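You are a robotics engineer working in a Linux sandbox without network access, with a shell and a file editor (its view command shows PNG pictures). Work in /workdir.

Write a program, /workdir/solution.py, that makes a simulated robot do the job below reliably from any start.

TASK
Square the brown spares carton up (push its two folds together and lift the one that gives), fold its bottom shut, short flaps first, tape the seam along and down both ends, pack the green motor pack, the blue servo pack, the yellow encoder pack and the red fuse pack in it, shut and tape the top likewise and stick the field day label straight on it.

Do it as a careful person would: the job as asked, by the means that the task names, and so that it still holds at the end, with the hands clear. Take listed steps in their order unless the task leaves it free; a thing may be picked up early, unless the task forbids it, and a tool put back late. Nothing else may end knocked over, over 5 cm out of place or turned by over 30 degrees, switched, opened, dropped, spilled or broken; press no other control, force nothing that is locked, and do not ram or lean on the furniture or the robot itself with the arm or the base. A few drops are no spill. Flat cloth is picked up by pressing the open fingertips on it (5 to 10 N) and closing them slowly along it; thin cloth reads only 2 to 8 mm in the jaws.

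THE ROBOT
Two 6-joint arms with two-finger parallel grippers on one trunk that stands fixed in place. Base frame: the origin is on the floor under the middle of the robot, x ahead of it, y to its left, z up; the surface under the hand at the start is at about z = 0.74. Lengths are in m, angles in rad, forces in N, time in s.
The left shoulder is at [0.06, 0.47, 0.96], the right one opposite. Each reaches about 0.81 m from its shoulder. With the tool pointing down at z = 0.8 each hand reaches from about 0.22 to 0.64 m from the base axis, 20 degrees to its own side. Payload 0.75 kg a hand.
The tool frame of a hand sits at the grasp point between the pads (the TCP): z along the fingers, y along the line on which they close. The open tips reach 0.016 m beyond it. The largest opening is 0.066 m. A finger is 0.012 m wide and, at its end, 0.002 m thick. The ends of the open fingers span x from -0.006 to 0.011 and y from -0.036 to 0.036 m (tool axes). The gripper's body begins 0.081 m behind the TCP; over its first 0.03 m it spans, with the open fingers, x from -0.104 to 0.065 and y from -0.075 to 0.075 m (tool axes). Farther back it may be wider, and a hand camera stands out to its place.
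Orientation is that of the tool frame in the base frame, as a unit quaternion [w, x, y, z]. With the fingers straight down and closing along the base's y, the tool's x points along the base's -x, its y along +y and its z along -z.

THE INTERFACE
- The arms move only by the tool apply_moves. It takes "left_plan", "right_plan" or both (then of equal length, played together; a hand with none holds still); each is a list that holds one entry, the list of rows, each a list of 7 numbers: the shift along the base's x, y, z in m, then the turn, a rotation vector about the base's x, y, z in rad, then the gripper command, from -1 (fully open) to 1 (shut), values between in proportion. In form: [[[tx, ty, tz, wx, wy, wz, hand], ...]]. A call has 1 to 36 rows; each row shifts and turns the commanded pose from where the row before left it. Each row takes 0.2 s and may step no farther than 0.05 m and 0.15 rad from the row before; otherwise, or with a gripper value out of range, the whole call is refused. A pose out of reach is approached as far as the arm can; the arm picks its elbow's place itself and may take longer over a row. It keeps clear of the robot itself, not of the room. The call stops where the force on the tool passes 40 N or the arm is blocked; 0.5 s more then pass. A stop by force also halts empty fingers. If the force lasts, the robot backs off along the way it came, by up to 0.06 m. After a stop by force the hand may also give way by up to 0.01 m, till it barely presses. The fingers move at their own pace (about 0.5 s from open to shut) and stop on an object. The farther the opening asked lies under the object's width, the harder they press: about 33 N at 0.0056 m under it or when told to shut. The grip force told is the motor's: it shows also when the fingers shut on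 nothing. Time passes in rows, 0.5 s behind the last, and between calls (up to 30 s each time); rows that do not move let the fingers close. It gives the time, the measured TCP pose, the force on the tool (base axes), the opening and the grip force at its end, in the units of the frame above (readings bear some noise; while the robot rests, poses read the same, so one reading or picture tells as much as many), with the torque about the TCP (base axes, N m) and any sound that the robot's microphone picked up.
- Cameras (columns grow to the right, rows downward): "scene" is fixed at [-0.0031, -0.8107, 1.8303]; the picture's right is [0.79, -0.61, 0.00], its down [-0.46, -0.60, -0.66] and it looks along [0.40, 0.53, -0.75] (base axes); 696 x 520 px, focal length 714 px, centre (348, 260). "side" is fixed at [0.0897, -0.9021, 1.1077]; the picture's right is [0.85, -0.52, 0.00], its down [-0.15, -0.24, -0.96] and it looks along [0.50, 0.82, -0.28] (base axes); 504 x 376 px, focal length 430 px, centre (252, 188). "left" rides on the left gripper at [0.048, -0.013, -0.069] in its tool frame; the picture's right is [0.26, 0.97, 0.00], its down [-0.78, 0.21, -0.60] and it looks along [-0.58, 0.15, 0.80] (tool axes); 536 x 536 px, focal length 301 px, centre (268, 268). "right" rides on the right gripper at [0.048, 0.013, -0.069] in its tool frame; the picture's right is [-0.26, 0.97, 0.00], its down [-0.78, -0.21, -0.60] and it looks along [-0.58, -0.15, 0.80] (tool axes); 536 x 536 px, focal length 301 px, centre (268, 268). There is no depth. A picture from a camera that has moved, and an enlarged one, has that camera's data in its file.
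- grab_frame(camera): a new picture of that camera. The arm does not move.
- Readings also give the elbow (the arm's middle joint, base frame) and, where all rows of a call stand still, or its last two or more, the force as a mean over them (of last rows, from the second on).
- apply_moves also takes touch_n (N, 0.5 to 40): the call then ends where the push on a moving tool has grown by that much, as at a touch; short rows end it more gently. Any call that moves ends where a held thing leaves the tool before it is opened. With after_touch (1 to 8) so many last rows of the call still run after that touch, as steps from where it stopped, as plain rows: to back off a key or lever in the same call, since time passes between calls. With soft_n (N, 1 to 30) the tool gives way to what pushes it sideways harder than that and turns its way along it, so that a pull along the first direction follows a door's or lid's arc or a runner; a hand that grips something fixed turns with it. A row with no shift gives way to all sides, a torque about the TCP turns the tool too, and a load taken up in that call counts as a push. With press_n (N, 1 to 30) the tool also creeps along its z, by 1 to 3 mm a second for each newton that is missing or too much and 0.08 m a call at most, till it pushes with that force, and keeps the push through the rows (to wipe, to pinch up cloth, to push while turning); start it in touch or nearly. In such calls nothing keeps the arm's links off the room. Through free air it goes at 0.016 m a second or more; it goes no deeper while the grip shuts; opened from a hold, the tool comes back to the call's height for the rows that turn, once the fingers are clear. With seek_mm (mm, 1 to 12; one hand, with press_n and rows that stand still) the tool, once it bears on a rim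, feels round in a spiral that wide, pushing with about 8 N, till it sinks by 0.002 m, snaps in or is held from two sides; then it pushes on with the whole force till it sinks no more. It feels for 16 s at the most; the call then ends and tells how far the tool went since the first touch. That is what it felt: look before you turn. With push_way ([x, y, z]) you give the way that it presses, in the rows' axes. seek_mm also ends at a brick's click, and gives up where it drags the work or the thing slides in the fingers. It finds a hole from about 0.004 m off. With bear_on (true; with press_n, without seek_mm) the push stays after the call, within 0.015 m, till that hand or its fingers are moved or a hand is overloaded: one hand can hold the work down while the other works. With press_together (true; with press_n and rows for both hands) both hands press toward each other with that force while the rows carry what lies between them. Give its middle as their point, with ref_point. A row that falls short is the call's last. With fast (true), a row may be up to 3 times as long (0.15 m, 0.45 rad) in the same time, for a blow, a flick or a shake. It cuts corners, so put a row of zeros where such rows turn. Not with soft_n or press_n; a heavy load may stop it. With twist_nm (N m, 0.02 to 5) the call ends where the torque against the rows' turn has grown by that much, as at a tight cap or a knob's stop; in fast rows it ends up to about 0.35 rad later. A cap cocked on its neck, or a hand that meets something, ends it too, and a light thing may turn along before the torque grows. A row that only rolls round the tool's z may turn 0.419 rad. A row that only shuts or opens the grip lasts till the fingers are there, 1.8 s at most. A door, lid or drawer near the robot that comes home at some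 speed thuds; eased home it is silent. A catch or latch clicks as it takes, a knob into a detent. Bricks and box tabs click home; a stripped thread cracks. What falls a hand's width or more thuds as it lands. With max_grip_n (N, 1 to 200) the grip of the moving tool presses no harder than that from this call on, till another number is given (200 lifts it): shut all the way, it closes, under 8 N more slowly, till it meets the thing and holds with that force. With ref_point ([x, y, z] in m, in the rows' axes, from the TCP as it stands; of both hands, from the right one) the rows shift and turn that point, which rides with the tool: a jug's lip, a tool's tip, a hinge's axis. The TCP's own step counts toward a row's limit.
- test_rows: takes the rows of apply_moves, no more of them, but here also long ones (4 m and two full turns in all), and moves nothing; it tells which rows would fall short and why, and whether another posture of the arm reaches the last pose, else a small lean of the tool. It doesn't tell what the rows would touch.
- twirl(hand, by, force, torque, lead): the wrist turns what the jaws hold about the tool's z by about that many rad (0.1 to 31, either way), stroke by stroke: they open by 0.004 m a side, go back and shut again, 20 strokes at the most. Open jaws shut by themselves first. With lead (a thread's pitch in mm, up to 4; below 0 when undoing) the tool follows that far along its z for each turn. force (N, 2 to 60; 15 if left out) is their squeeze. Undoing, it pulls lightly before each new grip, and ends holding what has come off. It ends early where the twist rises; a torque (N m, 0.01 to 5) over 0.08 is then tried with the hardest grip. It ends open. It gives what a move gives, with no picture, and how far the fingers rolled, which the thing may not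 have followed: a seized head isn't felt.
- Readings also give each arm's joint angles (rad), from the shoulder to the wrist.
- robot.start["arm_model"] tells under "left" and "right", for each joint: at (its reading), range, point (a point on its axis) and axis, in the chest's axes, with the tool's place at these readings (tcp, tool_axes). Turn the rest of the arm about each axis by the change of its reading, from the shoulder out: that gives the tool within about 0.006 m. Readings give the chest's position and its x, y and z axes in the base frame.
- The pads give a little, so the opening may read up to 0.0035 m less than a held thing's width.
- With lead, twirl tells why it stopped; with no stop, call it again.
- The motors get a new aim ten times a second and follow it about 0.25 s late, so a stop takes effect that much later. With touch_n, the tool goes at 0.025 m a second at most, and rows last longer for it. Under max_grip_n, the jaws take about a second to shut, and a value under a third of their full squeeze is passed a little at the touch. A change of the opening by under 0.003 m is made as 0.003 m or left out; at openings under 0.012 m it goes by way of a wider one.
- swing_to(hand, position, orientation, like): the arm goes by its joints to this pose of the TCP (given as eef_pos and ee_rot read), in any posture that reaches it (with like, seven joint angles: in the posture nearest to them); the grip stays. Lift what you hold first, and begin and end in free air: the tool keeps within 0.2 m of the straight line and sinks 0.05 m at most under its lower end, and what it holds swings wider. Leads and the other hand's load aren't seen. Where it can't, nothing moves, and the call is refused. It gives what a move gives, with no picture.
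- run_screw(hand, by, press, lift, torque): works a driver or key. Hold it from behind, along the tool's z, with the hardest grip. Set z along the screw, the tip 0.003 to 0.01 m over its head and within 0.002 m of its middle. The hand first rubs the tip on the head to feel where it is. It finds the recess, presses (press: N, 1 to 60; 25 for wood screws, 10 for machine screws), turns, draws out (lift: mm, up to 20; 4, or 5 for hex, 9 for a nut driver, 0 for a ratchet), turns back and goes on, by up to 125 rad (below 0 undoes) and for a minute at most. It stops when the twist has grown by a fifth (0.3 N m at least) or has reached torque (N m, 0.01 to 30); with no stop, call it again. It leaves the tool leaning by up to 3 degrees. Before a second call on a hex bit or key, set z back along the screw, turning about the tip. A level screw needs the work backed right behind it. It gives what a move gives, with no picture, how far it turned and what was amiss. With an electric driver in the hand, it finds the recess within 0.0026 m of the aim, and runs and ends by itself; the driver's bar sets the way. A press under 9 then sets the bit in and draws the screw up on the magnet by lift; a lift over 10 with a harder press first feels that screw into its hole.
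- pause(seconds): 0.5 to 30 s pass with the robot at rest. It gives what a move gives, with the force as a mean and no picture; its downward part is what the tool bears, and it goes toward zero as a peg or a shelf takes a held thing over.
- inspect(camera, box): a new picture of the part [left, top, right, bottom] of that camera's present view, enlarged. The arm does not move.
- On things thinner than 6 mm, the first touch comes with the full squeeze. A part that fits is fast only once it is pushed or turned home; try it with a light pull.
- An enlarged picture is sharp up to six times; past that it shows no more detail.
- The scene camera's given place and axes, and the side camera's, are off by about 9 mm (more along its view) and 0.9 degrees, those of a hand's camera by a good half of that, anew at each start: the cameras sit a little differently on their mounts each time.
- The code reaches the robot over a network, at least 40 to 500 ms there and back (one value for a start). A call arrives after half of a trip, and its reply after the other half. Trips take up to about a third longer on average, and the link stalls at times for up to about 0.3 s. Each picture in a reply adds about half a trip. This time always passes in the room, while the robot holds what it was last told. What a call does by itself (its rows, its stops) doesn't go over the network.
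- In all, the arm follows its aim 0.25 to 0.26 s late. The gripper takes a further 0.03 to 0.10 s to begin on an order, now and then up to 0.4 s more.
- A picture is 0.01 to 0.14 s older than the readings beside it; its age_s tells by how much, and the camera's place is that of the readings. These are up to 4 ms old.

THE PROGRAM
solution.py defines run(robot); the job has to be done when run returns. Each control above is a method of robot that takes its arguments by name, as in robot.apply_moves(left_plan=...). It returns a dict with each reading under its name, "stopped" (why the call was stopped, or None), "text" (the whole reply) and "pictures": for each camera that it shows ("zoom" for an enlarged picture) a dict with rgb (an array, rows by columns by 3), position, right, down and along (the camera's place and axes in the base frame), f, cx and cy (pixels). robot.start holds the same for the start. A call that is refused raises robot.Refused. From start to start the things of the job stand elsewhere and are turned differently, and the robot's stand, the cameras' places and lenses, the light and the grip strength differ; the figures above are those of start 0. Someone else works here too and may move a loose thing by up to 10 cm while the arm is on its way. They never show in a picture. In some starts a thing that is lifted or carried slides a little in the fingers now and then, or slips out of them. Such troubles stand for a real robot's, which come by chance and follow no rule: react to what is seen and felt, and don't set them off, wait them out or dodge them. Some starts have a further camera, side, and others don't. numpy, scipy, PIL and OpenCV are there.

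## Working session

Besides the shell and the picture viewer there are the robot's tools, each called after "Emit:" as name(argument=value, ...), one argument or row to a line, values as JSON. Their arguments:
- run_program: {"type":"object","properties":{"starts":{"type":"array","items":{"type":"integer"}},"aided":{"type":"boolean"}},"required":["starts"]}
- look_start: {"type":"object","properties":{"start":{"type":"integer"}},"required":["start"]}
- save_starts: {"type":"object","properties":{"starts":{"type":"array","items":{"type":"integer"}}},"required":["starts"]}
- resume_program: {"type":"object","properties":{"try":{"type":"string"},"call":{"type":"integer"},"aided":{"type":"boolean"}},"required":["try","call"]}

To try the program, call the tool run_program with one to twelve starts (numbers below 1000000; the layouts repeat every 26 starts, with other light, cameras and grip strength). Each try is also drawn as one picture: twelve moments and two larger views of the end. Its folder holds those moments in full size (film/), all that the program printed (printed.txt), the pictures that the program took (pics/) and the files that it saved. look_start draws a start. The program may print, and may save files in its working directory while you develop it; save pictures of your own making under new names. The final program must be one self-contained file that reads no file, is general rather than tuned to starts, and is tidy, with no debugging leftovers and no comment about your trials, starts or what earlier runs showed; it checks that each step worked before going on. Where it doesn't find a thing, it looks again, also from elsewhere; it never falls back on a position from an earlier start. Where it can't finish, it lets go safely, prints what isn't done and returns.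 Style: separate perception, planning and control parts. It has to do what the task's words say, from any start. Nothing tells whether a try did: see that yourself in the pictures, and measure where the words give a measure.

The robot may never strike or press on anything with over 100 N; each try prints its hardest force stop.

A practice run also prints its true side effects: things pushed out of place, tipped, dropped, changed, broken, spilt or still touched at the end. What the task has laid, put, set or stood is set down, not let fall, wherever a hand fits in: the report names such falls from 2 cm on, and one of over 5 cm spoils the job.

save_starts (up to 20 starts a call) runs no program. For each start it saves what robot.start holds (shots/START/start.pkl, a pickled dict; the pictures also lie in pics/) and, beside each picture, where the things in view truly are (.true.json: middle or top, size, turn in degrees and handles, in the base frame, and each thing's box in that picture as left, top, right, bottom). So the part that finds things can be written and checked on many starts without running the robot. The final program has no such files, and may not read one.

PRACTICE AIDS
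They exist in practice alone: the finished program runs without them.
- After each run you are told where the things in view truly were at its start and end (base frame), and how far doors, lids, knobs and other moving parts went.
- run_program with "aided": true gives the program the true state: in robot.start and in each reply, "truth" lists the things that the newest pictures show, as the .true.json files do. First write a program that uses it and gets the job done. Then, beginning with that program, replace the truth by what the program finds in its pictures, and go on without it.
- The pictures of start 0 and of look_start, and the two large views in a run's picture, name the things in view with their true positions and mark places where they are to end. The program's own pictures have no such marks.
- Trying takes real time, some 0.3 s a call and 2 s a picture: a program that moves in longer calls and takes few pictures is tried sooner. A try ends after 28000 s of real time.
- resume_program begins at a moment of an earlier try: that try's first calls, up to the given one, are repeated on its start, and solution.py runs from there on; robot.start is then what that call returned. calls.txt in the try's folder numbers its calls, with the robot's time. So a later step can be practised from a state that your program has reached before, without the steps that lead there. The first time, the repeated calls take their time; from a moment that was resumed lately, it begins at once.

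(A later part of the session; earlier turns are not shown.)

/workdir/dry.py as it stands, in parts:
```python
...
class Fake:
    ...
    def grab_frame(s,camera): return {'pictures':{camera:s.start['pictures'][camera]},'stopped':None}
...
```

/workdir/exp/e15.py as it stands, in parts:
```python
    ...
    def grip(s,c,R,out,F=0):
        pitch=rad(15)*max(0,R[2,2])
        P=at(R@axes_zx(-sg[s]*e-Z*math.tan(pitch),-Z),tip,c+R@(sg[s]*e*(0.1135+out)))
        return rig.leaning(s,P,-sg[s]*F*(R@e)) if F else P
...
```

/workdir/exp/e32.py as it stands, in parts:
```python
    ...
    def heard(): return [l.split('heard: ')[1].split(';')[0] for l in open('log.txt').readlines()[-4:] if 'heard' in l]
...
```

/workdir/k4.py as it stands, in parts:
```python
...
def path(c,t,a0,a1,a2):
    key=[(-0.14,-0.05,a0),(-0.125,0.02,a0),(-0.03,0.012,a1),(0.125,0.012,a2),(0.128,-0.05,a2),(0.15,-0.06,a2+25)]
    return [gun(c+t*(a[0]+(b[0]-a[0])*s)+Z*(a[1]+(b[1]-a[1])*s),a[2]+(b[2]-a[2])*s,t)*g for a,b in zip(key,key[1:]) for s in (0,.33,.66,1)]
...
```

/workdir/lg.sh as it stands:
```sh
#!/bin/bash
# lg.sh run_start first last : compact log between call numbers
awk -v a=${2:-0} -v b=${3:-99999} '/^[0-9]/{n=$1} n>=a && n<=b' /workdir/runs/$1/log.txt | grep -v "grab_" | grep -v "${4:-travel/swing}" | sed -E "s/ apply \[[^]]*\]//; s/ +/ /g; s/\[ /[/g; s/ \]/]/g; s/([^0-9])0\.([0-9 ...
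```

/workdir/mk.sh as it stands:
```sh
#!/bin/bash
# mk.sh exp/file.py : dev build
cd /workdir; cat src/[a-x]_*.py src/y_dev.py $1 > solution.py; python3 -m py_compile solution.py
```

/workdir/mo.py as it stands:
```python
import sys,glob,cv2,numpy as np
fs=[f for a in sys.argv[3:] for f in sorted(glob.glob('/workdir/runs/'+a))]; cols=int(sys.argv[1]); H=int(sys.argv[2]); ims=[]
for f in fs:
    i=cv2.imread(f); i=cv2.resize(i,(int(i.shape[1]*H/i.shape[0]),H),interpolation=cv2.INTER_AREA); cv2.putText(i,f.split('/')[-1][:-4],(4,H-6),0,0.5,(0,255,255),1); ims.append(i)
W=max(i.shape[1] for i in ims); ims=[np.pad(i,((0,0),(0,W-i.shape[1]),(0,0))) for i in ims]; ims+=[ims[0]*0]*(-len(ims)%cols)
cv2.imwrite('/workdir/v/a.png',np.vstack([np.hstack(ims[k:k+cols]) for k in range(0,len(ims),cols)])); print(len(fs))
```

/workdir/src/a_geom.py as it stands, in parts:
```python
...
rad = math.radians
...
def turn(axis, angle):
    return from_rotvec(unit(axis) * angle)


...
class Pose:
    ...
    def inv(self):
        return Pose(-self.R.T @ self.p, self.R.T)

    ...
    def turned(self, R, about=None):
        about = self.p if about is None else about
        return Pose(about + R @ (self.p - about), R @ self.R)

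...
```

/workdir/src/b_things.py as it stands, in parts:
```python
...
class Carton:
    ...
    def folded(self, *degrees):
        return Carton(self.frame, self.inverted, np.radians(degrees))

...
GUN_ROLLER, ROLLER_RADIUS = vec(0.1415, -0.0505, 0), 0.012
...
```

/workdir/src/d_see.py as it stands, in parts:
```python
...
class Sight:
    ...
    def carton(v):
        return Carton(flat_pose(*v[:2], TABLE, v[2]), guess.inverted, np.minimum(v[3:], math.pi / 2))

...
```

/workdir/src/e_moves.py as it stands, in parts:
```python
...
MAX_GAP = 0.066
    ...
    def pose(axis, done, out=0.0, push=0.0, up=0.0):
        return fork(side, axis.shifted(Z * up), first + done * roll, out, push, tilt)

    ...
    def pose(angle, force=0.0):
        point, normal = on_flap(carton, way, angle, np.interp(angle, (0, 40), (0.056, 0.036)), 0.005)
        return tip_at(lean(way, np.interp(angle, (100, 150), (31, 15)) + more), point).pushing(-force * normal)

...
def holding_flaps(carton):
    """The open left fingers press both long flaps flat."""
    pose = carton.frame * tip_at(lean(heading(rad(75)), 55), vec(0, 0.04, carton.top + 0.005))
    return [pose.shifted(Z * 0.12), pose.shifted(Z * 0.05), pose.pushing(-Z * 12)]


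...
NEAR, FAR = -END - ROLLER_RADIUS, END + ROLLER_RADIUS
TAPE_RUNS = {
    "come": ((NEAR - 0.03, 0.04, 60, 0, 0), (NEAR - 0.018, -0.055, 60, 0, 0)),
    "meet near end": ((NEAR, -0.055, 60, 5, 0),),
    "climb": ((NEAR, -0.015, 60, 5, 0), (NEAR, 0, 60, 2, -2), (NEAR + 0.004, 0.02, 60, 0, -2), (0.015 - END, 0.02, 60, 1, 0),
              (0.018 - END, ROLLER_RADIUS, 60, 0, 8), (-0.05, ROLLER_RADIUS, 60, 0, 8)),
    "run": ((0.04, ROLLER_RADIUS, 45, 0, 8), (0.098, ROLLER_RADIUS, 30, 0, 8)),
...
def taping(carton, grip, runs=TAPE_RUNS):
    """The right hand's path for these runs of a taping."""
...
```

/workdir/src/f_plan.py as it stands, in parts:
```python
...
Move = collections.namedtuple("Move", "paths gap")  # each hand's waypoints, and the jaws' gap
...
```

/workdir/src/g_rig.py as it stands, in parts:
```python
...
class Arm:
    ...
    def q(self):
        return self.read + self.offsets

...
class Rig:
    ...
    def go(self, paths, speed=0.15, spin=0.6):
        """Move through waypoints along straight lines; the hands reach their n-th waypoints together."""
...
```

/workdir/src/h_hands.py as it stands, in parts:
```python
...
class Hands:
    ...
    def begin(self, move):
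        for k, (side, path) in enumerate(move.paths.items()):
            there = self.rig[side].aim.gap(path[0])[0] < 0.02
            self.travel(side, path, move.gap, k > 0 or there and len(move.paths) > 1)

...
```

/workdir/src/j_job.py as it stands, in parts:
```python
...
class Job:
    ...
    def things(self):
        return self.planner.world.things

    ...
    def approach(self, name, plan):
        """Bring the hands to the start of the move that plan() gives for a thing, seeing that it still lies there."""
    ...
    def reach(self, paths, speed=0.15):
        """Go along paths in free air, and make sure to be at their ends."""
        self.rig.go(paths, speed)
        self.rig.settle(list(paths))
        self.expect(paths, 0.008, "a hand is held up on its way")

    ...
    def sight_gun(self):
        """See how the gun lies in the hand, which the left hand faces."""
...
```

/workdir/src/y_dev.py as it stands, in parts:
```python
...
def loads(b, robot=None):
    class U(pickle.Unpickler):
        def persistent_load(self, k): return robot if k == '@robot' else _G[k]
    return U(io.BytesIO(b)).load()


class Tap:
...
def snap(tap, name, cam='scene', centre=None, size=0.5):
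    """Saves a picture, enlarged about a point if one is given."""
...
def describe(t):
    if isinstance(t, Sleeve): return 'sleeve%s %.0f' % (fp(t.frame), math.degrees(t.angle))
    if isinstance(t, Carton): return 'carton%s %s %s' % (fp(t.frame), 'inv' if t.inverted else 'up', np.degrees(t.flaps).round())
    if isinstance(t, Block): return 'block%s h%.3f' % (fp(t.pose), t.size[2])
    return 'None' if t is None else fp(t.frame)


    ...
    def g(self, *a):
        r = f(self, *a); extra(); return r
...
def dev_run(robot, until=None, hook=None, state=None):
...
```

```bash
cd /workdir && cat runs/046_start25/printed.txt | cut -c1-260 | head -40; tail -60 runs/046_start25/solution.py; grep "^# left\|^# right" runs/073_start8/log.txt | python3 -c "
import sys,numpy as np
np.set_printoptions(precision=2,suppress=True,linewidth=200)
for l in sys.stdin:
    a=l.split(' ',2); print(a[1]); print(np.array(eval(a[2])).T)
"
```

```text
off s -144 h -56 lat -1 al 59.3 roll 0.5  gun c [-0. -1. -1.] pitch -0.1 pry -0.3 gap 0.0218 m [0.03, -0.12, -0.09] f [ 5.2  3.3 -5.5]  214
    [] [ 0.66 -0.05  2.03 -1.16  0.46 -2.39] [0.429, -0.185, 0.911] -60.0
up s -120 h 23 lat 5 al 59.8 roll -0.6  gun c [ 0.  0. -2.] pitch -2.8 pry 1.6 gap 0.0221 m [0.2, 0.05, 0.07] f [ 1.3  0.6 -6.9]  217
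    ['rip'] [ 0.72 -0.11  1.84 -0.85  0.63 -2.73] [0.431, -0.179, 0.911] -57.0
corner s -93 h 11 lat -0 al 59.1 roll 0.4  gun c [ 1. -0. -1.] pitch -1.4 pry 1.6 gap 0.0221 m [-0.5, -0.26, 0.0] f [ 1.   3.1 11.7]  219
    ['rip', 'rip'] [ 0.81 -0.08  1.84 -0.92  0.69 -2.63] [0.428, -0.181, 0.911] -57.0
top s -61 h 9 lat -3 al 57.3 roll 1.6  gun c [-0.  1. -2.] pitch -0.7 pry 2.0 gap 0.0221 m [-0.67, -0.46, 0.1] f [-0.7 -3.3  5.5]  221
    ['rip'] [ 0.92 -0.03  1.79 -0.97  0.8  -2.56] [0.427, -0.181, 0.911] -57.0
 |l p[ 0.456 -0.098  0.934] e[-0.  2.  2.] r[ 0.  0. -0.] f[-1.  1. 25.] g0.0 |r p[ 0.437 -0.17   1.101] e[ 2. -2. -5.] r[-3. -0.  1.] f[ 0. -2.  6.] g22.1
mid s 40 h 8 lat -1 al 45.7 roll 0.4  gun c [-0.  0. -1.] pitch -0.8 pry 2.1 gap 0.0221 m [-0.42, -0.18, 0.06] f [-0.6 -5.1  1.6]  227
    ['rip, rip, rip'] [ 1.26  0.27  1.51 -1.17  1.18 -2.4 ] [0.429, -0.18, 0.911] -57.0
end s 100 h 6 lat 1 al 31.7 roll 0.0  gun c [-1.  1. -1.] pitch -0.5 pry 2.2 gap 0.0221 m [-0.56, -0.27, 0.09] f [-0.4 -6.7  1.2]  230
    ['rip, rip'] [ 1.42  0.61  1.17 -1.27  1.42 -2.52] [0.429, -0.18, 0.911] -57.0
231


def cview(tap, side, centre=None, size=0.3):
    """Calibrated hand-camera view (dev calibration file)."""
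    c = pickle.load(open('/workdir/cal/%d.pkl' % tap.st, 'rb')); k = 12 * SIDES.index(side); x = c['x']
    P = tap.rig[side].pose * Pose(*c['mount'][side]) * Pose(x[k + 6:k + 9], from_rotvec(x[k + 9:k + 12]))
    v = View(tap.grab_frame(camera=side)['pictures'][side], P)
    if centre is not None:
        u = v.project(np.array(centre)); w = min(268, v.f * size / 2 / norm(centre - P.p)); u = np.clip(u, w, 536 - w)
        z = View(tap.inspect(camera=side, box=[int(u[0] - w), int(u[1] - w), int(u[0] + w), int(u[1] + w)])['pictures']['zoom'])
        z.pose = P * v.given.inv() * z.given; v = z
    tap.k += 1; pickle.dump(dict(rgb=v.rgb, f=v.f, centre=v.centre, p=v.pose.p, R=v.pose.R), open('v_%03d.pkl' % tap.k, 'wb'))
    return v
def save(tap, name, rgb):
    im = np.ascontiguousarray(rgb[..., ::-1]); cv2.putText(im, name, (5, 20), 0, 0.7, (0, 255, 255), 2); tap.k += 1
    cv2.imwrite('s_%03d_%s.png' % (tap.k, name), im)
def loadv(fn):
    d = pickle.load(open(fn, 'rb')); v = View.__new__(View); v.rgb = d['rgb']; v.f = d['f']; v.centre = d['centre']; v.pose = Pose(d['p'], d['R']); v.size = vec(*v.rgb.shape[1::-1]); return v


ROLLER = vec(0.1415, -0.0505, 0)
def grasp(beta, u=-0.04, k=-1):
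    b = rad(beta); return Pose((u, -0.018, -0.008), axes_zx(vec(math.sin(b), 0, -math.cos(b)), k * vec(math.cos(b), 0, math.sin(b))))
def gun(p, al, t=Y):
    a = rad(al); u = -math.cos(a) * t - math.sin(a) * Z; v = -math.sin(a) * t + math.cos(a) * Z
    return at(np.column_stack([u, v, np.cross(u, v)]), ROLLER, p)
def gunstate(tap, g, tag=''):
    """In-hand error of the gun from truth."""
    a = tap.rig['right']; tap.grab_frame(camera='right'); t = tap.truth['red tape gun']; G = a.pose * g.inv()
    c, h = G.inv()(np.array(t['centre'])), G.inv()(np.array(t['handles'][0])); d = c - h
    print(tag, 'gun c', (c * 1000).round(), 'pitch %.1f pry %.1f' % (math.degrees(math.atan2(d[2], d[0])), math.degrees(math.atan2(d[1], d[0]) - math.atan2(0.0173, 0.0937))), 'gap', a.gap, 'm', tap.last['right_moment'], 'f', a.force, '' if 'red tape gun' in tap.fresh else 'stale', tap.n)


def lean(az, tau):
    """Tool leaning back toward az by tau; jaws close across."""
    b = heading(az); return axes_zx(-b * math.sin(tau) - Z * math.cos(tau), b * math.cos(tau) - Z * math.sin(tau))
def tapes(tap):
    for k, t in tap.truth.items():
        if 'tape' in k and 'roll' not in k and k in tap.fresh: print('   ', k, {a: b for a, b in t.items() if a not in ('name', 'box')})
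def run(robot):
    tap,rig=begin(robot,'045:210'); a=rig['right']; B=box(tap); t=B.R[:,1]; TOP=0.179; END=0.1135; r=0.012
    g=(grasp(31,-0.037).inv()*Pose((0.005,-0.002,0.001),turn(Y,rad(6)))).inv()
    def P(s,h,al=85,F=(0,0,0)):
        p=B((0,s,TOP+h)); G=gun(p,al,t); return (G*g).pushing(Z*4.5,G((0.025,0.005,0))).pushing(np.array(F,float),p)
    def heard(): return [l.split('heard: ')[1].split(';')[0] for l in open('log.txt').readlines()[-4:] if 'heard' in l]
    def st(tag,pic=True):
        G=a.pose*g.inv(); r=B.inv()(G(ROLLER)); print(tag,'s %.0f h %.0f lat %.0f al %.1f roll %.1f'%(r[1]*1000,(r[2]-TOP)*1000,r[0]*1000,math.degrees(math.atan2(-G.R[2,0],-G.R[:,0]@t)),math.degrees(G.R[2,2])),end=' '); gunstate(tap,g)
        if pic: snap(tap,tag,'scene',G(ROLLER)+Z*0.03,0.4)
        print('   ',heard(),a.q.round(2),tap.truth['carton inside']['top'],tap.truth['carton inside']['yaw'])
    A=60
    rig.go({'right':P(-END-r-0.015,-0.055,A)},speed=0.06); rig.settle(['right']); st('off',False)
    rig.go({'right':[P(-END-r,-0.055,A),P(-END-r,-0.055,A,F=t*5)]},speed=0.03)
    rig.go({'right':[P(-END-r,-0.015,A,F=t*5),P(-END-r,0.0,A,F=t*2+Z*2),P(-END-r+0.004,0.02,A,F=Z*2)]},speed=0.03); st('up',False)
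    rig.go({'right':[P(-END+0.015,0.02,A,F=t*1),P(-END+0.018,r,A,F=-Z*8)]},speed=0.03); st('corner',False)
    rig.go({'right':P(-0.05,r,A,F=-Z*8)},speed=0.04); st('top')
    L=lambda z,s=0.05: at(lean(bearing(t)-rad(38),rad(62)),TIP,B((0.058,s,TOP+z)))
    rig.go({'left':rig['left'].aim.slack().shifted(Z*0.03+t*0.01)},speed=0.06)
    rig.go({'left':L(0.035)},jaws={'left':0.0}); rig.go({'left':[L(0.006),L(0.003).pushing(-Z*14)]},speed=0.05); show(rig)
    rig.go({'right':P(0.04,r,45,F=-Z*8)},speed=0.04); st('mid')
    rig.go({'right':P(0.098,r,30,F=-Z*8)},speed=0.04); st('end'); print(tap.n)
leftTraceback (most recent call last):
  File "<string>", line 5, in <module>
    a=l.split(' ',2); print(a[1]); print(np.array(eval(a[2])).T)
                                                  ~~~~^^^^^^
  File "<string>", line 1, in <module>
NameError: name 'nan' is not defined
```

```bash
cd /workdir && python3 mo.py 3 520 "073_start8/s_37*" "046_start25/film/*1[12].png"; ls runs/046_start25 runs/046_start25/film runs/047_start25; sed -n '/^def tape_shown/,/^def shown_in/p' src/d_see.py
```

```text
2
runs/046_start25:
calls.txt
film
film.png
first.pkl
log.txt
pics
printed.txt
recs.jsonl
s_001_top.png
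s_002_mid.png
s_003_end.png
solution.py

runs/046_start25/film:
00_276s.png
01_276s.png
02_291s.png
03_291s.png
04_310s.png
05_310s.png
06_327s.png
07_327s.png
08_344s.png
09_344s.png
10_354s.png
11_354s.png

runs/047_start25:
calls.txt
film
film.png
first.pkl
log.txt
pics
printed.txt
recs.jsonl
s_001_50.png
s_002_away.png
s_004_l.png
solution.py
v_003.pkl
def tape_shown(sight, carton, side):
    """Whether tape, which is of a fuller colour than the card beside it, covers one half of the seam and its end."""
    stations = [(y, 0) for y in (0.01, 0.04, 0.07, 0.1)] + [(END, -0.015), (END, -0.03)]
    points = carton.frame([[(x, SIGN[side] * y, carton.top + z) for x in (-0.056, -0.048, -0.006, 0.006, 0.048, 0.056)]
                           for y, z in stations])
    fullness = sight.view.sample(points, cv2.blur(sight.saturation, (5, 5)))
    fullness[sight.view.sample(points, sight.view.clear) == 0] = np.nan
    TAP.say(side, fullness.round(2).tolist())
    return bool((np.fmin(*fullness[:, 2:4].T) - np.fmin.reduce(fullness[:, [0, 1, 4, 5]], 1) > 0.15).all())


def shown_in_place(sights, colour, thing):
```

View /workdir/v/a.png

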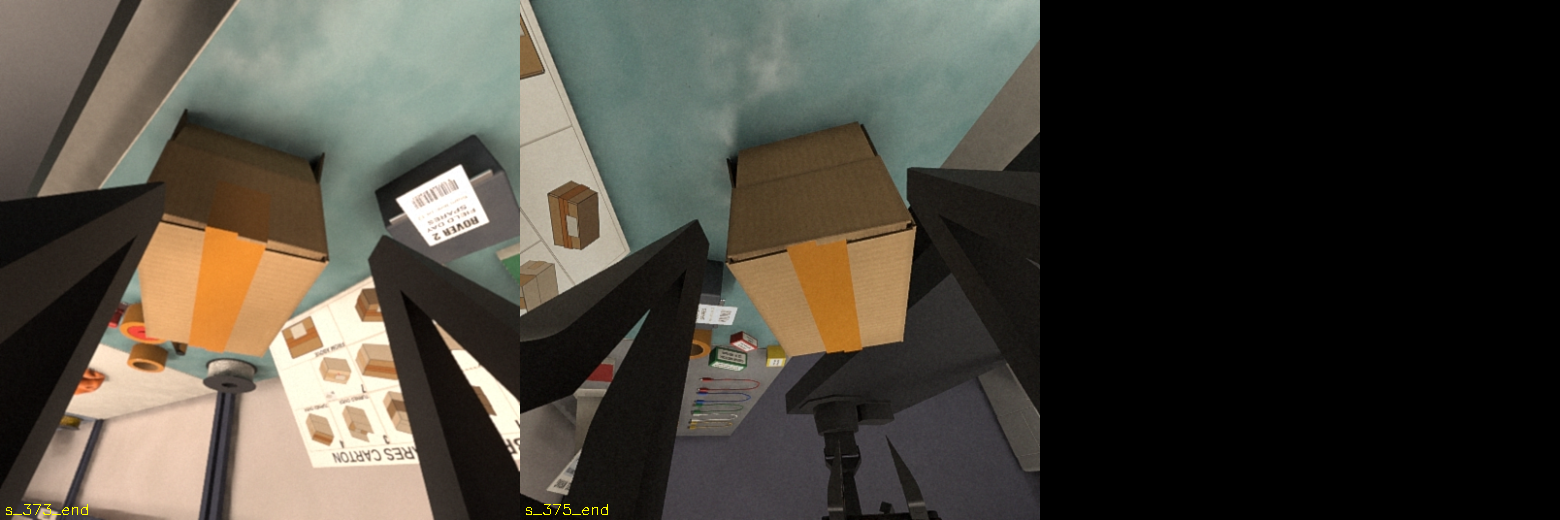

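```bash
cd /workdir && grep "^# left\|^# right" runs/073_start8/log.txt | python3 -c "
import sys,numpy as np
nan=np.nan
np.set_printoptions(precision=2,suppress=True,linewidth=200)
for l in sys.stdin:
    a=l.split(' ',2); print(a[1]); print(np.array(eval(a[2])).T)
"; cat runs/073_start8/printed.txt | head; python3 - <<'E'
import json,glob
for f in sorted(glob.glob('/workdir/shots/8/pics/*scene*.true.json')):
    for t in json.load(open(f)) if isinstance(json.load(open(f)),list) else json.load(open(f)).get('things',[]):
        print({k:v for k,v in t.items() if k!='box'})
E
```

```text
left
[[0.38 0.38 0.39 0.4  0.36  nan]
 [0.38 0.38 0.39 0.39 0.42  nan]
 [0.97 1.02 1.05 1.05 0.85 0.68]
 [0.96 1.   1.04 1.05 0.68 0.68]
 [0.42 0.41 0.4  0.39 0.43 0.42]
 [0.41 0.41 0.4  0.4  0.42 0.43]]
right
[[0.39 0.4  0.41  nan  nan  nan]
 [0.39 0.4  0.4   nan 0.44 0.46]
 [1.16 1.18 1.14 1.03 0.43 0.45]
 [1.2  1.15 1.14 1.08 0.47 0.46]
 [0.41 0.4  0.4  0.39 0.45 0.48]
 [0.4  0.41 0.41 0.38 0.46 0.45]]
Traceback (most recent call last):
  File "solution.py", line 2611, in run
    def run(robot): dev_run(robot, until=8, hook=hook, state='063_start8:294')
                    ~~~~~~~^^^^^^^^^^^^^^^^^^^^^^^^^^^^^^^^^^^^^^^^^^^^^^^^^^^
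  File "solution.py", line 2599, in dev_run
    if not job.attempt(words, step): print('FAILED at', i, tap.n); return job
{'name': 'brown spares carton', 'centre': [0.383, -0.287, 0.742], 'size': [0.22, 0.101, 0.004], 'yaw': -7.0, 'tilt': 0, 'foot_top_z': [0.74, 0.743]}
{'name': 'green motor pack', 'centre': [0.329, 0.038, 0.76], 'size': [0.096, 0.042, 0.04], 'yaw': -167.0, 'tilt': 0, 'foot_top_z': [0.74, 0.78]}
{'name': 'brown spares carton inside', 'top': [0.377, -0.331, 0.818], 'size': [0.208, 0.138], 'yaw': -7.0}
{'name': 'blue servo pack', 'centre': [0.58, -0.101, 0.757], 'size': [0.062, 0.046, 0.034], 'yaw': 53.0, 'tilt': 0, 'foot_top_z': [0.74, 0.774]}
{'name': 'yellow encoder pack', 'centre': [0.421, -0.121, 0.759], 'size': [0.054, 0.048, 0.038], 'yaw': 109.0, 'tilt': 0, 'foot_top_z': [0.74, 0.778]}
{'name': 'red fuse pack', 'centre': [0.402, 0.117, 0.752], 'size': [0.066, 0.038, 0.024], 'yaw': 161.0, 'tilt': 0, 'foot_top_z': [0.74, 0.764]}
{'name': 'field day label', 'centre': [0.501, 0.013, 0.815], 'size': [0.062, 0.093, 0.0], 'yaw': -90.0, 'tilt': 0, 'foot_top_z': [0.814, 0.816]}
{'name': 'brown spares carton left bottom flap', 'centre': [0.337, -0.367, 0.748], 'handles': [[0.357, -0.399, 0.749]], 'moves': 'turns', 'axis': [0.99, -0.13, 0.03], 'pivot': [0.342, -0.329, 0.748], 'now': 0.0, 'shut_open': [90.0, 0.0]}
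{'name': 'brown spares carton front bottom flap', 'centre': [0.371, -0.375, 0.742], 'handles': [[0.332, -0.4, 0.742]], 'moves': 'turns', 'axis': [-0.99, 0.13, 0.0], 'pivot': [0.376, -0.337, 0.742], 'now': 0.0, 'shut_open': [90.0, 0.0]}
{'name': 'brown spares carton left wall', 'centre': [0.348, -0.282, 0.748], 'moves': 'turns', 'axis': [-0.13, -0.99, 0.0], 'pivot': [0.423, -0.292, 0.749], 'now': 2.0, 'shut_open': [90.0, 0.0]}
{'name': 'brown spares carton back bottom flap', 'centre': [0.52, -0.394, 0.751], 'handles': [[0.552, -0.429, 0.751]], 'moves': 'turns', 'axis': [0.99, -0.13, 0.0], 'pivot': [0.525, -0.357, 0.751], 'now': 0.0, 'shut_open': [90.0, 0.0]}
{'name': 'brown spares carton back wall', 'centre': [0.532, -0.306, 0.751], 'moves': 'turns', 'axis': [-0.13, -0.99, 0.0], 'pivot': [0.641, -0.321, 0.749], 'now': 178.0, 'shut_open': [90.0, 0.0]}
{'name': 'brown spares carton left top flap', 'centre': [0.359, -0.198, 0.748], 'handles': [[0.363, -0.169, 0.748]], 'moves': 'turns', 'axis': [-0.99, 0.13, -0.03], 'pivot': [0.354, -0.236, 0.748], 'now': 0.0, 'shut_open': [90.0, 0.0]}
{'name': 'brown spares carton right bottom flap', 'centre': [0.555, -0.395, 0.744], 'handles': [[0.528, -0.421, 0.744]], 'moves': 'turns', 'axis': [-0.99, 0.13, -0.03], 'pivot': [0.56, -0.357, 0.744], 'now': -0.0, 'shut_open': [90.0, 0.0]}
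{'name': 'brown spares carton front top flap', 'centre': [0.394, -0.199, 0.742], 'handles': [[0.398, -0.169, 0.742]], 'moves': 'turns', 'axis': [0.99, -0.13, 0.0], 'pivot': [0.39, -0.237, 0.742], 'now': 0.0, 'shut_open': [90.0, 0.0]}
{'name': 'red tape gun', 'centre': [0.433, -0.629, 0.769], 'size': [0.307, 0.125, 0.058], 'yaw': 15.0, 'tilt': 0, 'foot_top_z': [0.74, 0.798], 'handles': [[0.347, -0.67, 0.769]]}
```

```bash
cd /workdir && cat lib.py | head -40; for r in 040 041 042 043 044 045 046 047 050 055; do d=$(ls -d runs/${r}_*); echo $d; python3 - $d <<'E'
import sys,json,os
d=sys.argv[1]
f=d+'/recs.jsonl'
if os.path.exists(f):
    L=[json.loads(l) for l in open(f)]
    for r in (L[0],L[-1]):
        t=r.get('truth')
        if t: print('  ',{x['name'].replace('brown spares carton ',''):x['now'] for x in t if 'now' in x and 'wall' in x['name']})
        else: print('  ',list(r)[:12])
E
done; grep -h "TRUE" runs/06[123]_start8/log.txt runs/06[01]_start0/log.txt | cut -c1-200
```

```text
import glob,re
for f in sorted(glob.glob('/workdir/src/[a-y]_*.py')): exec(open(f).read())
def gridded(im,hx,hy,step,every=0.01,c=(0,0)):
    im=im.copy()
    for x in np.arange(math.ceil((c[0]-hx)/every)*every,c[0]+hx,every):
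        u=int(round((x-c[0]+hx)/step)); cv2.line(im,(u,0),(u,8),(255,255,0),1); cv2.putText(im,'%d'%round(x*1000),(u-10,20),0,0.33,(255,255,0))
        for y in np.arange(math.ceil((c[1]-hy)/every)*every,c[1]+hy,every):
            v=int(round((hy-y+c[1])/step)); im[max(v-1,0):v+1,max(u-1,0):u+1]=(255,255,0); cv2.putText(im,'%d'%round(y*1000),(0,v+3),0,0.33,(255,255,0))
    return im
def out(ims,fn='/workdir/v/a.png',cols=None):
    H=max(i.shape[0] for i in ims); W=max(i.shape[1] for i in ims); cols=cols or len(ims)
    ims=[np.pad(i if i.ndim==3 else np.dstack([i]*3),((0,H-i.shape[0]),(0,W-i.shape[1]),(0,0))) for i in ims]; ims+=[ims[0]*0]*(-len(ims)%cols)
    cv2.imwrite(fn,np.vstack([np.hstack(ims[k:k+cols]) for k in range(0,len(ims),cols)])[...,::-1])
def truth(st):
    T={}
    for f in glob.glob('/workdir/shots/%d/pics/*.true.json'%st):
        for t in json.load(open(f))['things']: T[t['name'].replace('brown spares ','')]=t
    return T
def start(st): return pickle.load(open('/workdir/shots/%d/start.pkl'%st,'rb'))
SH=vec(0.006,0,0)
SIZE={'green motor pack':PACKS['green'],'blue servo pack':PACKS['blue'],'yellow encoder pack':PACKS['yellow'],'red fuse pack':PACKS['red']}
from types import SimpleNamespace as NS
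SV=[0,2,3,5,8,9,11,12,13,17,20,24]
def survey(st,cal=True):
    S=pickle.load(open('/workdir/runs/056_start%d/shots.pkl'%st,'rb')); s=start(st)
    V=[View(x['pic'],x['camera'],NS(read=x['read'],reported=Pose(*x['reported']),gap=0.066) if x['read'] is not None else None) for x in S]
    C=Calibration({h:Arm(h,s).model for h in SIDES})
    if cal:
        C.errors=pickle.load(open('/workdir/cal/e%d.pkl'%st,'rb'))
        for v in V: C.place(v)
    return V,C
def flat_truth(st):
    T=truth(st)['carton inside']; y=rad(T['yaw']); R=turn(Z,y)
    return Pose(vec(T['top'][0],T['top'][1],0.74)+R@vec(0.075,0.045,0)+SH,R)
def pack_truth(st,n):
    t=truth(st).get(n)
    return None if t is None else flat_pose(*t['centre'],rad(t['yaw'])).shifted(SH)
def vis(v,P):
    u=v.project(P); ok=(u>2).all(-1)&(u<np.array(v.rgb.shape[1::-1])-3).all(-1)&(v.pose.inv()(P)[...,2]>0.02); ui=u[ok].round().astype(int); ok2=v.clear[ui[:,1],ui[:,0]]>0
    return v.rgb[ui[ok2,1],ui[ok2,0]].astype(float)
runs/040_start25
   {'left wall': 2.0, 'back wall': 178.0, 'right wall': 2.0}
   {'left wall': 89.0, 'back wall': 91.0}
runs/041_start25
   {'left wall': 2.0, 'back wall': 178.0, 'right wall': 2.0}
   {'left wall': 89.0, 'back wall': 91.0}
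runs/042_start25
   {'left wall': 2.0, 'back wall': 178.0, 'right wall': 2.0}
   {'left wall': 89.0, 'back wall': 91.0}
runs/043_start25
   {'left wall': 2.0, 'back wall': 178.0, 'right wall': 2.0}
   {'left wall': 89.2, 'right wall': 89.2, 'back wall': 90.8}
runs/044_start25
   {'left wall': 2.0, 'back wall': 178.0, 'right wall': 2.0}
   {'right wall': 89.9, 'left wall': 89.9, 'back wall': 90.1}
runs/045_start25
   {'left wall': 2.0, 'back wall': 178.0, 'right wall': 2.0}
   {'left wall': 89.9, 'back wall': 90.1, 'right wall': 89.9}
runs/046_start25
   {'left wall': 2.0, 'back wall': 178.0, 'right wall': 2.0}
   {'back wall': 90.1, 'left wall': 89.9, 'right wall': 89.9}
runs/047_start25
   {'left wall': 2.0, 'back wall': 178.0, 'right wall': 2.0}
   {'back wall': 90.1, 'left wall': 89.9}
runs/050_start25
   {'left wall': 2.0, 'back wall': 178.0, 'right wall': 2.0}
   {'right wall': 89.9, 'left wall': 89.9, 'back wall': 90.1}
runs/055_start25
   {'left wall': 2.0, 'back wall': 178.0, 'right wall': 2.0}
   {'right wall': 89.9, 'back wall': 90.1}
# find_flat_carton  sleeve(0.384 -0.289 -7.9) 2 0.4s TRUE in [0.377, -0.331, 0.818] y-7.0 tNone bb=0 bt=0 bw=178 fb=0 ft=0 lb=0 lt=0 lw=2 rb=0
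# find_sleeve  sleeve(0.349 -0.251 -8.9) 2 0.1s TRUE in [0.342, -0.293, 0.818] y-8.0 tNone bb=0 bt=0 bw=178 fb=0 ft=0 lb=0 lt=0 lw=2
# find_sleeve  sleeve(0.365 -0.215 -36.2) 2 0.1s TRUE in [0.336, -0.249, 0.819] y-35.0 tNone bb=0 bw=178 fb=0 ft=0 lb=0 lt=0 lw=2 rb=0
# find_sleeve  sleeve(0.368 -0.172 -61.4) 2 0.1s TRUE in [0.326, -0.192, 0.819] y-61.0 tNone bb=0 bw=178 fb=0 ft=0 lb=0 lt=0 lw=2 rb=0
# find_sleeve  sleeve(0.339 -0.140 -87.9) 2 0.2s TRUE in [0.293, -0.141, 0.818] y-87.0 tNone bb=0 bw=178 fb=0 ft=0 lb=0 lt=0 lw=2 rb=0 rw=2
# find_sleeve  sleeve(0.339 -0.140 -87.9) 2 0.1s TRUE in [0.293, -0.141, 0.818] y-87.0 tNone bb=0 bw=178 fb=0 ft=0 lb=0 lt=0 lw=2 rb=0 rw=2
# find_sleeve  sleeve(0.339 -0.140 -87.9) 2 0.1s TRUE in [0.293, -0.141, 0.818] y-87.0 tNone bb=0 bw=178 fb=0 ft=0 lb=0 lt=0 lw=2 rb=0 rw=2
# find_sleeve  sleeve(0.339 -0.141 -87.9) 2 0.1s TRUE in [0.293, -0.141, 0.818] y-87.0 tNone bb=0 bw=178 fb=0 ft=0 lb=0 lt=0 lw=2 rb=0 rw=2
# find_sleeve  sleeve(0.339 -0.141 -88.0) 2 0.1s TRUE in [0.293, -0.141, 0.818] y-87.0 tNone bb=0 bw=178 fb=0 ft=0 lb=0 lt=0 lw=2 rb=0 rw=2
# find_sleeve  sleeve(0.339 -0.136 -88.0) 2 0.1s TRUE in [0.293, -0.136, 0.818] y-87.0 tNone bb=0 bw=178 fb=0 ft=0 lb=0 lt=0 lw=2 rb=0 rw=2
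# find_sleeve  sleeve(0.339 -0.141 -88.0) 2 0.1s TRUE in [0.293, -0.141, 0.818] y-87.0 tNone bb=0 bt=0 bw=178 fb=0 ft=0 lb=0 lt=0 lw=2 rb=0
# find_sleeve  sleeve(0.317 -0.139 -102.3) 95 0.1s TRUE in [0.272, -0.128, 0.818] y-101.0 tNone bb=0 bt=-9 bw=85 lb=0 lt=13 lw=94 rb=0 rt=0 rw=94
# find_carton  carton(0.370 -0.203 25.6) inv [23.  6. -0. -1.] 0.1s TRUE in [0.365, -0.192, 0.911] y-64.0 tNone bb=0 bw=92 fb=-1 ft=1 lb=0 lt=13 lw=87 rb=0 rw=87
# find_carton  carton(0.371 -0.201 27.4) inv [90. 90. -1. -1.] 0.1s TRUE in [0.366, -0.191, 0.911] y-62.0 tNone bb=0 bw=91 fb=-1 ft=-1 lb=80 lt=13 lw=88 rb=84 rw=88
# find_carton  carton(0.372 -0.204 26.7) inv [90. 90.  0. -3.] 0.1s TRUE in [0.366, -0.194, 0.911] y-63.0 tNone bb=0 bw=92 fb=-1 ft=0 lb=89 lt=13 lw=87 rb=93 rw=87
# find_carton  carton(0.376 -0.201 34.7) inv [84. 78. 43. 58.] 0.1s TRUE in [0.373, -0.191, 0.911] y-53.0 tNone bb=53 bt=-7 bw=92 fb=52 lb=89 lt=13 lw=87 rb=93 rw=87
# find_flat_carton  sleeve(0.528 -0.204 -83.6) 2 0.4s TRUE in [0.482, -0.208, 0.818] y-84.0 tNone bb=0 bt=0 bw=178 fb=0 lb=0 lw=2 rb=0 rt=0 rw=2
```

```bash
cd /workdir && for r in 064 065 066 067 068 069 070 071 072; do echo "== $r"; tail -4 runs/${r}_start8/solution.py | cut -c1-250; grep -h "TRUE" runs/${r}_start8/log.txt | tail -3 | cut -c1-200; done; W=230 ./lg.sh 061_start8 150 260 | grep -A22 "STEP 2"
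```

```text
== 064
            try: rig.jump(s,q+vec(0,0,0,d4,-0.5,d4)); print('ok',q1,d4); rig.jump(s,q); break
            except Exception as e: print(q1,d4,a.pose.p,e)
    return True
def run(robot): dev_run(robot, hook=hook, state='063_start8:305')
== 065
            except tap.Refused as e: o+=' NOBACK'; print(o); return True
        print(o)
    return True
def run(robot): dev_run(robot, hook=hook, state='063_start8:305')
== 066
    gunstate(job,tap,'hover'); pics(['right','left','scene'])
    open('keep.pkl','wb').write(dumps((keep,grip)))
    return True
def run(robot): dev_run(robot, hook=hook, state='063_start8:305')
== 067
    for s in job.scout.look(job.carton.frame((0,0,0.15)),SIDES,0.3): cv2.imwrite('s_%s.png'%s.view.camera,s.view.rgb[...,::-1])
    print(tap.n)
    return True
def run(robot): dev_run(robot, hook=hook, state='063_start8:305')
# find_carton  carton(0.376 -0.231 34.7) inv [79. 86. 90. 48.] 0.1s TRUE in [0.371, -0.224, 0.911] y-54.0 tNone bb=90 bw=92 fb=90 ft=0 lb=90 lt=13 lw=87 rb=92 rw=87
== 068
    try: job.tape()
    except SystemExit: pass
    return True
def run(robot): dev_run(robot, hook=hook, state='063_start8:305')
== 069
    try: job.tape()
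    except SystemExit: pass
    return True
def run(robot): dev_run(robot, hook=hook, state='063_start8:305')
== 070
    Rig.go=go2
    job.raise_walls(0); where('free'); rig.pause(10); where('later')
    return True
def run(robot): dev_run(robot, hook=hook, state='062_start8:208')
== 071
def hook(job,tap):
    after(job,'tape',lambda: ends(job,tap))
    for n in ('turn_over','spread'): after(job,n,lambda: snap(tap,'c','scene',job.carton.frame((0,0,0.1)),0.6))
def run(robot): dev_run(robot, until=8, hook=hook, state='063_start8:305')
# find_carton  carton(0.382 -0.201 38.8) inv [83. 84. 90. 90.] 0.1s TRUE in [0.376, -0.195, 0.911] y-50.0 tNone bb=90 bw=92 fb=90 ft=0 lb=90 lt=13 lw=87 rb=93 rw=87
== 072
        s=f(self,side); cv2.imwrite('s_%03d_end.png'%tap.n,s.view.rgb[...,::-1]); return s
    Scout.look_at_end=g
    Job.attempt=lambda self,w,step: (step(),True)[1]
def run(robot): dev_run(robot, until=8, hook=hook, state='063_start8:294')
# STEP 2 squaring the carton up 204
# find_sleeve sleeve(.339 -.140 -87.9) 2 .1s TRUE in [.293, -.141, .818] y-87.0 tNone bb=0 bw=178 fb=0 ft=0 lb=0 lt=0 lw=2 rb=0 rw=2
210 389s begin/travel/set_jaws |l p[.337 .004 .852] e[1 2 0] f[-1 1 1] g0
212 393s begin/travel/set_jaws |r p[.354 -.432 .852] e[2 -1 0] f[-1 0 2] g0
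216 397s attempt/square/raise_walls |l p[.338 .004 .769] e[2 1 2] f[-2 3 2] g0 |r p[.352 -.432 .768] e[0 -1 0] f[-1 0 2] g0
217 398s attempt/square/raise_walls |l p[.336 .006 .753] e[0 3 1] f[-2 7 16] g0 |r p[.352 -.434 .753] e[0 -2 1] f[-7 -2 22] g0
218 400s square/raise_walls/reach |r p[.35 -.425 .759] e[-2 0 -1] f[1 -1 -4] g0
219 401s raise_walls/reach/settle |r p[.354 -.424 .761] e[2 1 1] f[0 0 -4] g0
220 402s raise_walls/reach/settle |r p[.35 -.424 .759] e[-2 1 0] f[2 -1 -3] g0
221 403s attempt/square/raise_walls STOP=stopped in row 3 (left hand): the force on the tool passed its limit at 40 N ;  |l p[.337 .002 .757] e[1 22 4] f[1 -1 0] g0 |r p[.349 -.423 .759] e[4 -167 -149] f[-1 1 0] g0 || stopped in r
# TROUBLE stopped in row 3 (left hand): the force on the tool passed its limit at 40 N ; 
222 408s attempt/recover/withdraw |l p[.339 .018 1.034] e[3 0 5] f[0 0 -2] g0
223 413s attempt/recover/withdraw |r p[.354 -.441 1.032] e[4 -2 3] f[0 -1 -2] g0
225 417s begin/travel/set_jaws |l p[.26 -.013 .981] e[2 -2 7] f[-2 5 -2] g66
228 422s begin/travel/set_jaws |r p[.214 -.335 1.012] e[3 -1 4] f[2 2 2] g66
# find_sleeve sleeve(.339 -.140 -87.9) 2 .1s TRUE in [.293, -.141, .818] y-87.0 tNone bb=0 bw=178 fb=0 ft=0 lb=0 lt=0 lw=2 rb=0 rw=2
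231 428s begin/travel/set_jaws |l p[.34 .002 .857] e[4 0 5] f[-1 1 1] g0
233 432s begin/travel/set_jaws |r p[.356 -.433 .855] e[4 -1 3] f[-1 -1 1] g0
237 436s attempt/square/raise_walls |l p[.341 .004 .774] e[4 2 6] f[0 3 2] g0 |r p[.355 -.434 .771] e[3 -1 3] f[-2 0 2] g0
238 437s attempt/square/raise_walls |l p[.338 .008 .753] e[2 6 1] f[-2 4 10] g0 |r p[.355 -.435 .754] e[2 -2 1] f[-6 0 14] g0
239 439s square/raise_walls/reach |r p[.353 -.426 .762] e[1 -1 2] f[2 -1 -4] g0
240 440s raise_walls/reach/settle |r p[.353 -.426 .761] e[0 0 0] f[-1 0 3] g0
241 441s attempt/square/raise_walls STOP=stopped in row 3 (left hand): the force on the tool passed its limit at 40 N ;  |l p[.34 .002 .756] e[3 22 3] f[1 0 -1] g0 |r p[.353 -.42 .763] e[6 -163 -146] f[-2 1 2] g0 || stopped in row
```

```bash
cd /workdir && ls -la exp | tail -30; grep -l "OVER\|140\|135" exp/e2*.py exp/e3*.py; head -12 runs/055_start25/calls.txt; for d in runs/0[23]*_start25; do python3 - $d <<'E'
import sys,json,os
d=sys.argv[1]
f=d+'/recs.jsonl'
if os.path.exists(f):
    L=[json.loads(l) for l in open(f)]
    o=[]
    for r in L:
        t=r.get('truth')
        if t:
            v=[x['now'] for x in t if 'now' in x and 'left wall' in x['name']]
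            if v and (not o or o[-1]!=v[0]): o.append(v[0])
    print(d,o)
E
done
```

```text
-rw-r--r--  1 agent agent 1103 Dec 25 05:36 e21.py
-rw-r--r--  1 agent agent 1153 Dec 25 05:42 e22.py
-rw-r--r--  1 agent agent 2001 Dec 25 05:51 e23.py
-rw-r--r--  1 agent agent 1945 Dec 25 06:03 e24.py
-rw-r--r--  1 agent agent 1303 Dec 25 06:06 e25.py
-rw-r--r--  1 agent agent 1439 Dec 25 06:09 e26.py
-rw-r--r--  1 agent agent 1200 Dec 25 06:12 e27.py
-rw-r--r--  1 agent agent 1923 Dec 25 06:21 e28.py
-rw-r--r--  1 agent agent 1115 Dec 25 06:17 e29.py
-rw-r--r--  1 agent agent 1864 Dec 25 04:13 e3.py
-rw-r--r--  1 agent agent 1818 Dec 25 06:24 e30.py
-rw-r--r--  1 agent agent 1589 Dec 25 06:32 e31.py
-rw-r--r--  1 agent agent 2156 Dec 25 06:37 e32.py
-rw-r--r--  1 agent agent 1938 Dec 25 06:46 e33.py
-rw-r--r--  1 agent agent 2565 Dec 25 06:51 e34.py
-rw-r--r--  1 agent agent 2709 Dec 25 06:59 e35.py
-rw-r--r--  1 agent agent 2263 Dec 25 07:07 e36.py
-rw-r--r--  1 agent agent 1083 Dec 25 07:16 e37.py
-rw-r--r--  1 agent agent 1595 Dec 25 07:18 e38.py
-rw-r--r--  1 agent agent  838 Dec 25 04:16 e4.py
-rw-r--r--  1 agent agent 1963 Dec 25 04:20 e5.py
-rw-r--r--  1 agent agent 1948 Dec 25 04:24 e6.py
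-rw-r--r--  1 agent agent 1114 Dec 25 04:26 e7.py
-rw-r--r--  1 agent agent 2076 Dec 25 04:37 e8.py
-rw-r--r--  1 agent agent  971 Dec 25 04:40 e9.py
-rw-r--r--  1 agent agent  934 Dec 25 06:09 h26.py
-rw-r--r--  1 agent agent  902 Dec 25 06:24 h30.py
-rw-r--r--  1 agent agent 1283 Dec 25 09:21 p.py
-rw-r--r--  1 agent agent  563 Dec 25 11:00 r.py
-rw-r--r--  1 agent agent 1176 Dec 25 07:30 s1.py
exp/e20.py
exp/e21.py
exp/e23.py
exp/e24.py
exp/e25.py
exp/e26.py
exp/e27.py
exp/e28.py
exp/e29.py
exp/e30.py
exp/e31.py
exp/e32.py
1 0.8 s apply_moves
2 6.4 s apply_moves
3 7.4 s apply_moves
4 8.1 s apply_moves
5 9.5 s apply_moves
6 11.0 s apply_moves
7 14.5 s apply_moves
8 15.5 s apply_moves
9 16.4 s apply_moves
10 17.8 s apply_moves
11 18.5 s apply_moves
12 21.3 s apply_moves
runs/020_start25 [2.0, 6.2, 8.2]
runs/021_start25 [2.0, 2.6, 9.3, 10.7, 48.9, 71.3, 91.6, 32.8, 32.7]
runs/022_start25 [2.0, 2.6, 9.3, 10.7, 48.9, 71.3, 91.6, 88.4, 34.1, 33.7, 33.6, 33.2, 33.1, 32.7, 30.7, 27.7]
runs/023_start25 [2.0, 2.6, 9.3, 10.7, 48.9, 71.3, 91.6, 94.3, 95.9, 121.7, 96.7, 62.3, 61.1]
runs/024_start25 [2.0, 2.6, 9.3, 10.7, 48.9, 71.3, 91.6, 94.3, 95.9, 135.0, 103.9, 84.4, 82.9, 83.5, 135.0, 100.5, 90.6, 90.4, 135.0, 100.6, 92.3, 92.1]
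runs/025_start25 [2.0, 2.6, 9.3, 10.7, 48.9, 71.3, 91.6, 94.3, 95.9, 135.0, 103.9, 84.4, 82.9, 83.5, 135.0, 100.5, 90.6, 90.4, 135.0, 100.6, 92.3, 92.1]
runs/026_start25 [2.0, 2.6, 9.3, 10.7, 48.9, 71.3, 91.6, 94.3, 95.9, 135.0, 103.9, 84.4, 82.9, 83.5, 135.0, 100.5, 90.6, 90.4, 135.0, 100.6, 92.3, 92.1]
runs/027_start25 [2.0, 2.6, 9.3, 10.7, 48.9, 71.3, 91.6, 94.3, 95.9, 135.0, 103.9, 84.4, 82.9, 83.5, 135.0, 100.5, 90.6, 90.4, 135.0, 100.6, 92.3, 92.1, 89.4, 91.8, 91.1]
runs/028_start25 [2.0, 2.6, 9.3, 10.7, 48.9, 71.3, 91.6, 94.3, 95.9, 135.0, 103.9, 84.4, 82.9, 83.5, 135.0, 100.5, 90.6, 90.4, 135.0, 100.6, 92.3, 92.1, 89.4, 91.8, 91.1, 90.1, 87.4, 87.3, 87.6]
runs/029_start25 [2.0, 2.6, 9.3, 10.7, 48.9, 71.3, 91.6, 94.3, 95.9, 135.0, 103.9, 84.4, 82.9, 83.5, 135.0, 100.5, 90.6, 90.4, 135.0, 100.6, 92.3, 92.1, 89.4, 91.8, 91.1, 90.1, 87.4, 87.3, 87.6]
runs/030_start25 [2.0, 2.6, 9.3, 10.7, 48.9, 71.3, 91.6, 94.3, 95.9, 135.0, 103.9, 84.4, 82.9, 83.5, 135.0, 100.5, 90.6, 90.4, 135.0, 100.6, 92.3, 92.1, 89.4, 91.8, 91.1, 90.1, 87.4, 87.3, 87.6]
runs/031_start25 [2.0, 2.6, 9.3, 10.7, 48.9, 71.3, 91.6, 94.3, 95.9, 135.0, 103.9, 84.4, 82.9, 83.5, 135.0, 100.5, 90.6, 90.4, 135.0, 100.6, 92.3, 92.1, 89.4, 91.8, 91.1, 90.1, 87.4, 87.3, 87.6]
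runs/032_start25 [2.0, 2.6, 9.3, 10.7, 48.9, 71.3, 91.6, 94.3, 95.9, 135.0, 103.9, 84.4, 82.9, 83.5, 135.0, 100.5, 90.6, 90.4, 135.0, 100.6, 92.3, 92.1, 89.4, 91.8, 91.1, 90.1, 87.4, 87.3, 87.6]
runs/033_start25 [2.0, 2.6, 9.3, 10.7, 48.9, 71.3, 91.6, 94.3, 95.9, 135.0, 103.9, 84.4, 82.9, 83.5, 135.0, 100.5, 90.6, 90.4, 135.0, 100.6, 92.3, 92.1, 89.4, 91.8, 91.1, 90.1, 87.4, 87.3, 87.6, 90.3, 90.4, 90.6, 90.7, 90.3, 89.0, 90.3]
runs/034_start25 [2.0, 2.6, 9.3, 10.7, 48.9, 71.3, 91.6, 94.3, 95.9, 135.0, 103.9, 84.4, 82.9, 83.5, 135.0, 100.5, 90.6, 90.4, 135.0, 100.6, 92.3, 92.1, 89.4, 91.8, 91.1, 90.1, 87.4, 87.3, 87.6, 87.8, 88.0, 88.1, 89.0, 89.6, 89.3, 88.9, 89.1]
runs/035_start25 [2.0, 2.6, 9.3, 10.7, 48.9, 71.3, 91.6, 94.3, 95.9, 135.0, 103.9, 84.4, 82.9, 83.5, 135.0, 100.5, 90.6, 90.4, 135.0, 100.6, 92.3, 92.1, 89.4, 91.8, 91.1, 90.1, 87.4, 87.3, 87.6, 87.8, 88.0, 88.1, 89.0, 89.6, 89.3, 88.9, 89.1, 91.3, 90.0, 89.2, 88.6]
runs/036_start25 [2.0, 2.6, 9.3, 10.7, 48.9, 71.3, 91.6, 94.3, 95.9, 135.0, 103.9, 84.4, 82.9, 83.5, 135.0, 100.5, 90.6, 90.4, 135.0, 100.6, 92.3, 92.1, 89.4, 91.8, 91.1, 90.1, 87.4, 87.3, 87.6, 87.8, 88.0, 88.1, 89.0, 89.6, 89.3, 88.9, 89.1, 91.3, 90.0, 89.2, 88.6, 89.0]
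runs/037_start25 [2.0, 2.6, 9.3, 10.7, 48.9, 71.3, 91.6, 94.3, 95.9, 135.0, 103.9, 84.4, 82.9, 83.5, 135.0, 100.5, 90.6, 90.4, 135.0, 100.6, 92.3, 92.1, 89.4, 91.8, 91.1, 90.1, 87.4, 87.3, 87.6, 87.8, 88.0, 88.1, 89.0, 89.6, 89.3, 88.9, 89.1, 91.3, 90.0, 89.2, 88.6, 89.0]
runs/038_start25 [2.0, 2.6, 9.3, 10.7, 48.9, 71.3, 91.6, 94.3, 95.9, 135.0, 103.9, 84.4, 82.9, 83.5, 135.0, 100.5, 90.6, 90.4, 135.0, 100.6, 92.3, 92.1, 89.4, 91.8, 91.1, 90.1, 87.4, 87.3, 87.6, 87.8, 88.0, 88.1, 89.0, 89.6, 89.3, 88.9, 89.1, 91.3, 90.0, 89.2, 88.6, 89.0, 88.9, 89.5, 89.6, 87.4]
runs/039_start25 [2.0, 2.6, 9.3, 10.7, 48.9, 71.3, 91.6, 94.3, 95.9, 135.0, 103.9, 84.4, 82.9, 83.5, 135.0, 100.5, 90.6, 90.4, 135.0, 100.6, 92.3, 92.1, 89.4, 91.8, 91.1, 90.1, 87.4, 87.3, 87.6, 87.8, 88.0, 88.1, 89.0, 89.6, 89.3, 88.9, 89.1, 91.3, 90.0, 89.2, 88.6, 89.0]
```

```bash
cd /workdir && cat > exp/r.py <<'E'
def hook(job,tap):
    rig=job.rig; a=rig['right']
    def plan(): return Move({"right": taping(job.carton, job.in_hand[1].grip), "left": holding_flaps(job.carton)}, MAX_GAP)
    job.approach("carton", plan); job.sight_gun(); job.hands.begin(plan())
    holding = holding_flaps(job.carton)
    rig.go({"left": holding[1]}); rig.go({"left": holding[2]}, 0.05)
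    job.things["carton"] = job.carton.folded(90, 90, 90, 90)
    def st(tag):
        tap.grab_frame(camera='scene'); T=tap.truth; g=job.in_hand[1].grip
        G=a.pose*g.inv(); r=job.carton.frame.inv()(G(GUN_ROLLER))
        t=T['red tape gun']; c=G.inv()(np.array(t['centre']))
        ws={k[7:]:(job.carton.frame.inv()(np.array(T[k]['centre']))*1000).round().tolist()+[T[k]['now']] for k in T if 'wall' in k and k in tap.fresh}
        fl={k[7:]:T[k]['now'] for k in T if 'bottom flap' in k and k in tap.fresh}
        print(tag,'roller',(r*1000).round(),'f',a.force,'heard',rig.heard,'gun',(c*1000).round(),ws,fl,T['carton inside']['yaw']); rig.heard.clear()
    print(describe(job.carton))
    job.reach({"right": taping(job.carton, job.in_hand[1].grip, ["come"])}, 0.06); st('come')
    def P(place,h,slope,F,yaw):
        TAPE_RUNS['x']=((place,h,slope,F,0),); p=taping(job.carton,job.in_hand[1].grip,['x'])[0]
        roller=job.carton.frame((0,place,job.carton.top+h)); q=p.turned(turn(Z,rad(yaw)),roller); q.load=p.load; return q
    for F,yaw,slope in ((5,0,60),(5,3,60),(5,-3,60),(9,0,60),(5,0,68),(5,0,52)):
        rig.go({'right':P(NEAR-0.012,-0.07,slope,0,yaw)},0.05)
        rig.go({'right':P(NEAR,-0.07,slope,F,yaw)},0.03); st('touch %s %s %s'%(F,yaw,slope))
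        if F==5 and yaw==0 and slope==60: snap(tap,'touch','scene',a.pose(job.in_hand[1].grip.inv()(GUN_ROLLER)),0.25)
        rig.go({'right':P(NEAR,-0.008,slope,F,yaw)},0.03); h=list(rig.heard); st('climbed')
        rig.go({'right':P(NEAR-0.012,-0.008,slope,0,yaw)},0.03)
        if h: break
    snap(tap,'after','right'); snap(tap,'after','scene',a.pose(job.in_hand[1].grip.inv()(GUN_ROLLER)),0.25)
    return True
def run(robot): dev_run(robot, hook=hook, state='063_start8:305')
E
./mk.sh exp/r.py
```

```text
(no output)
```

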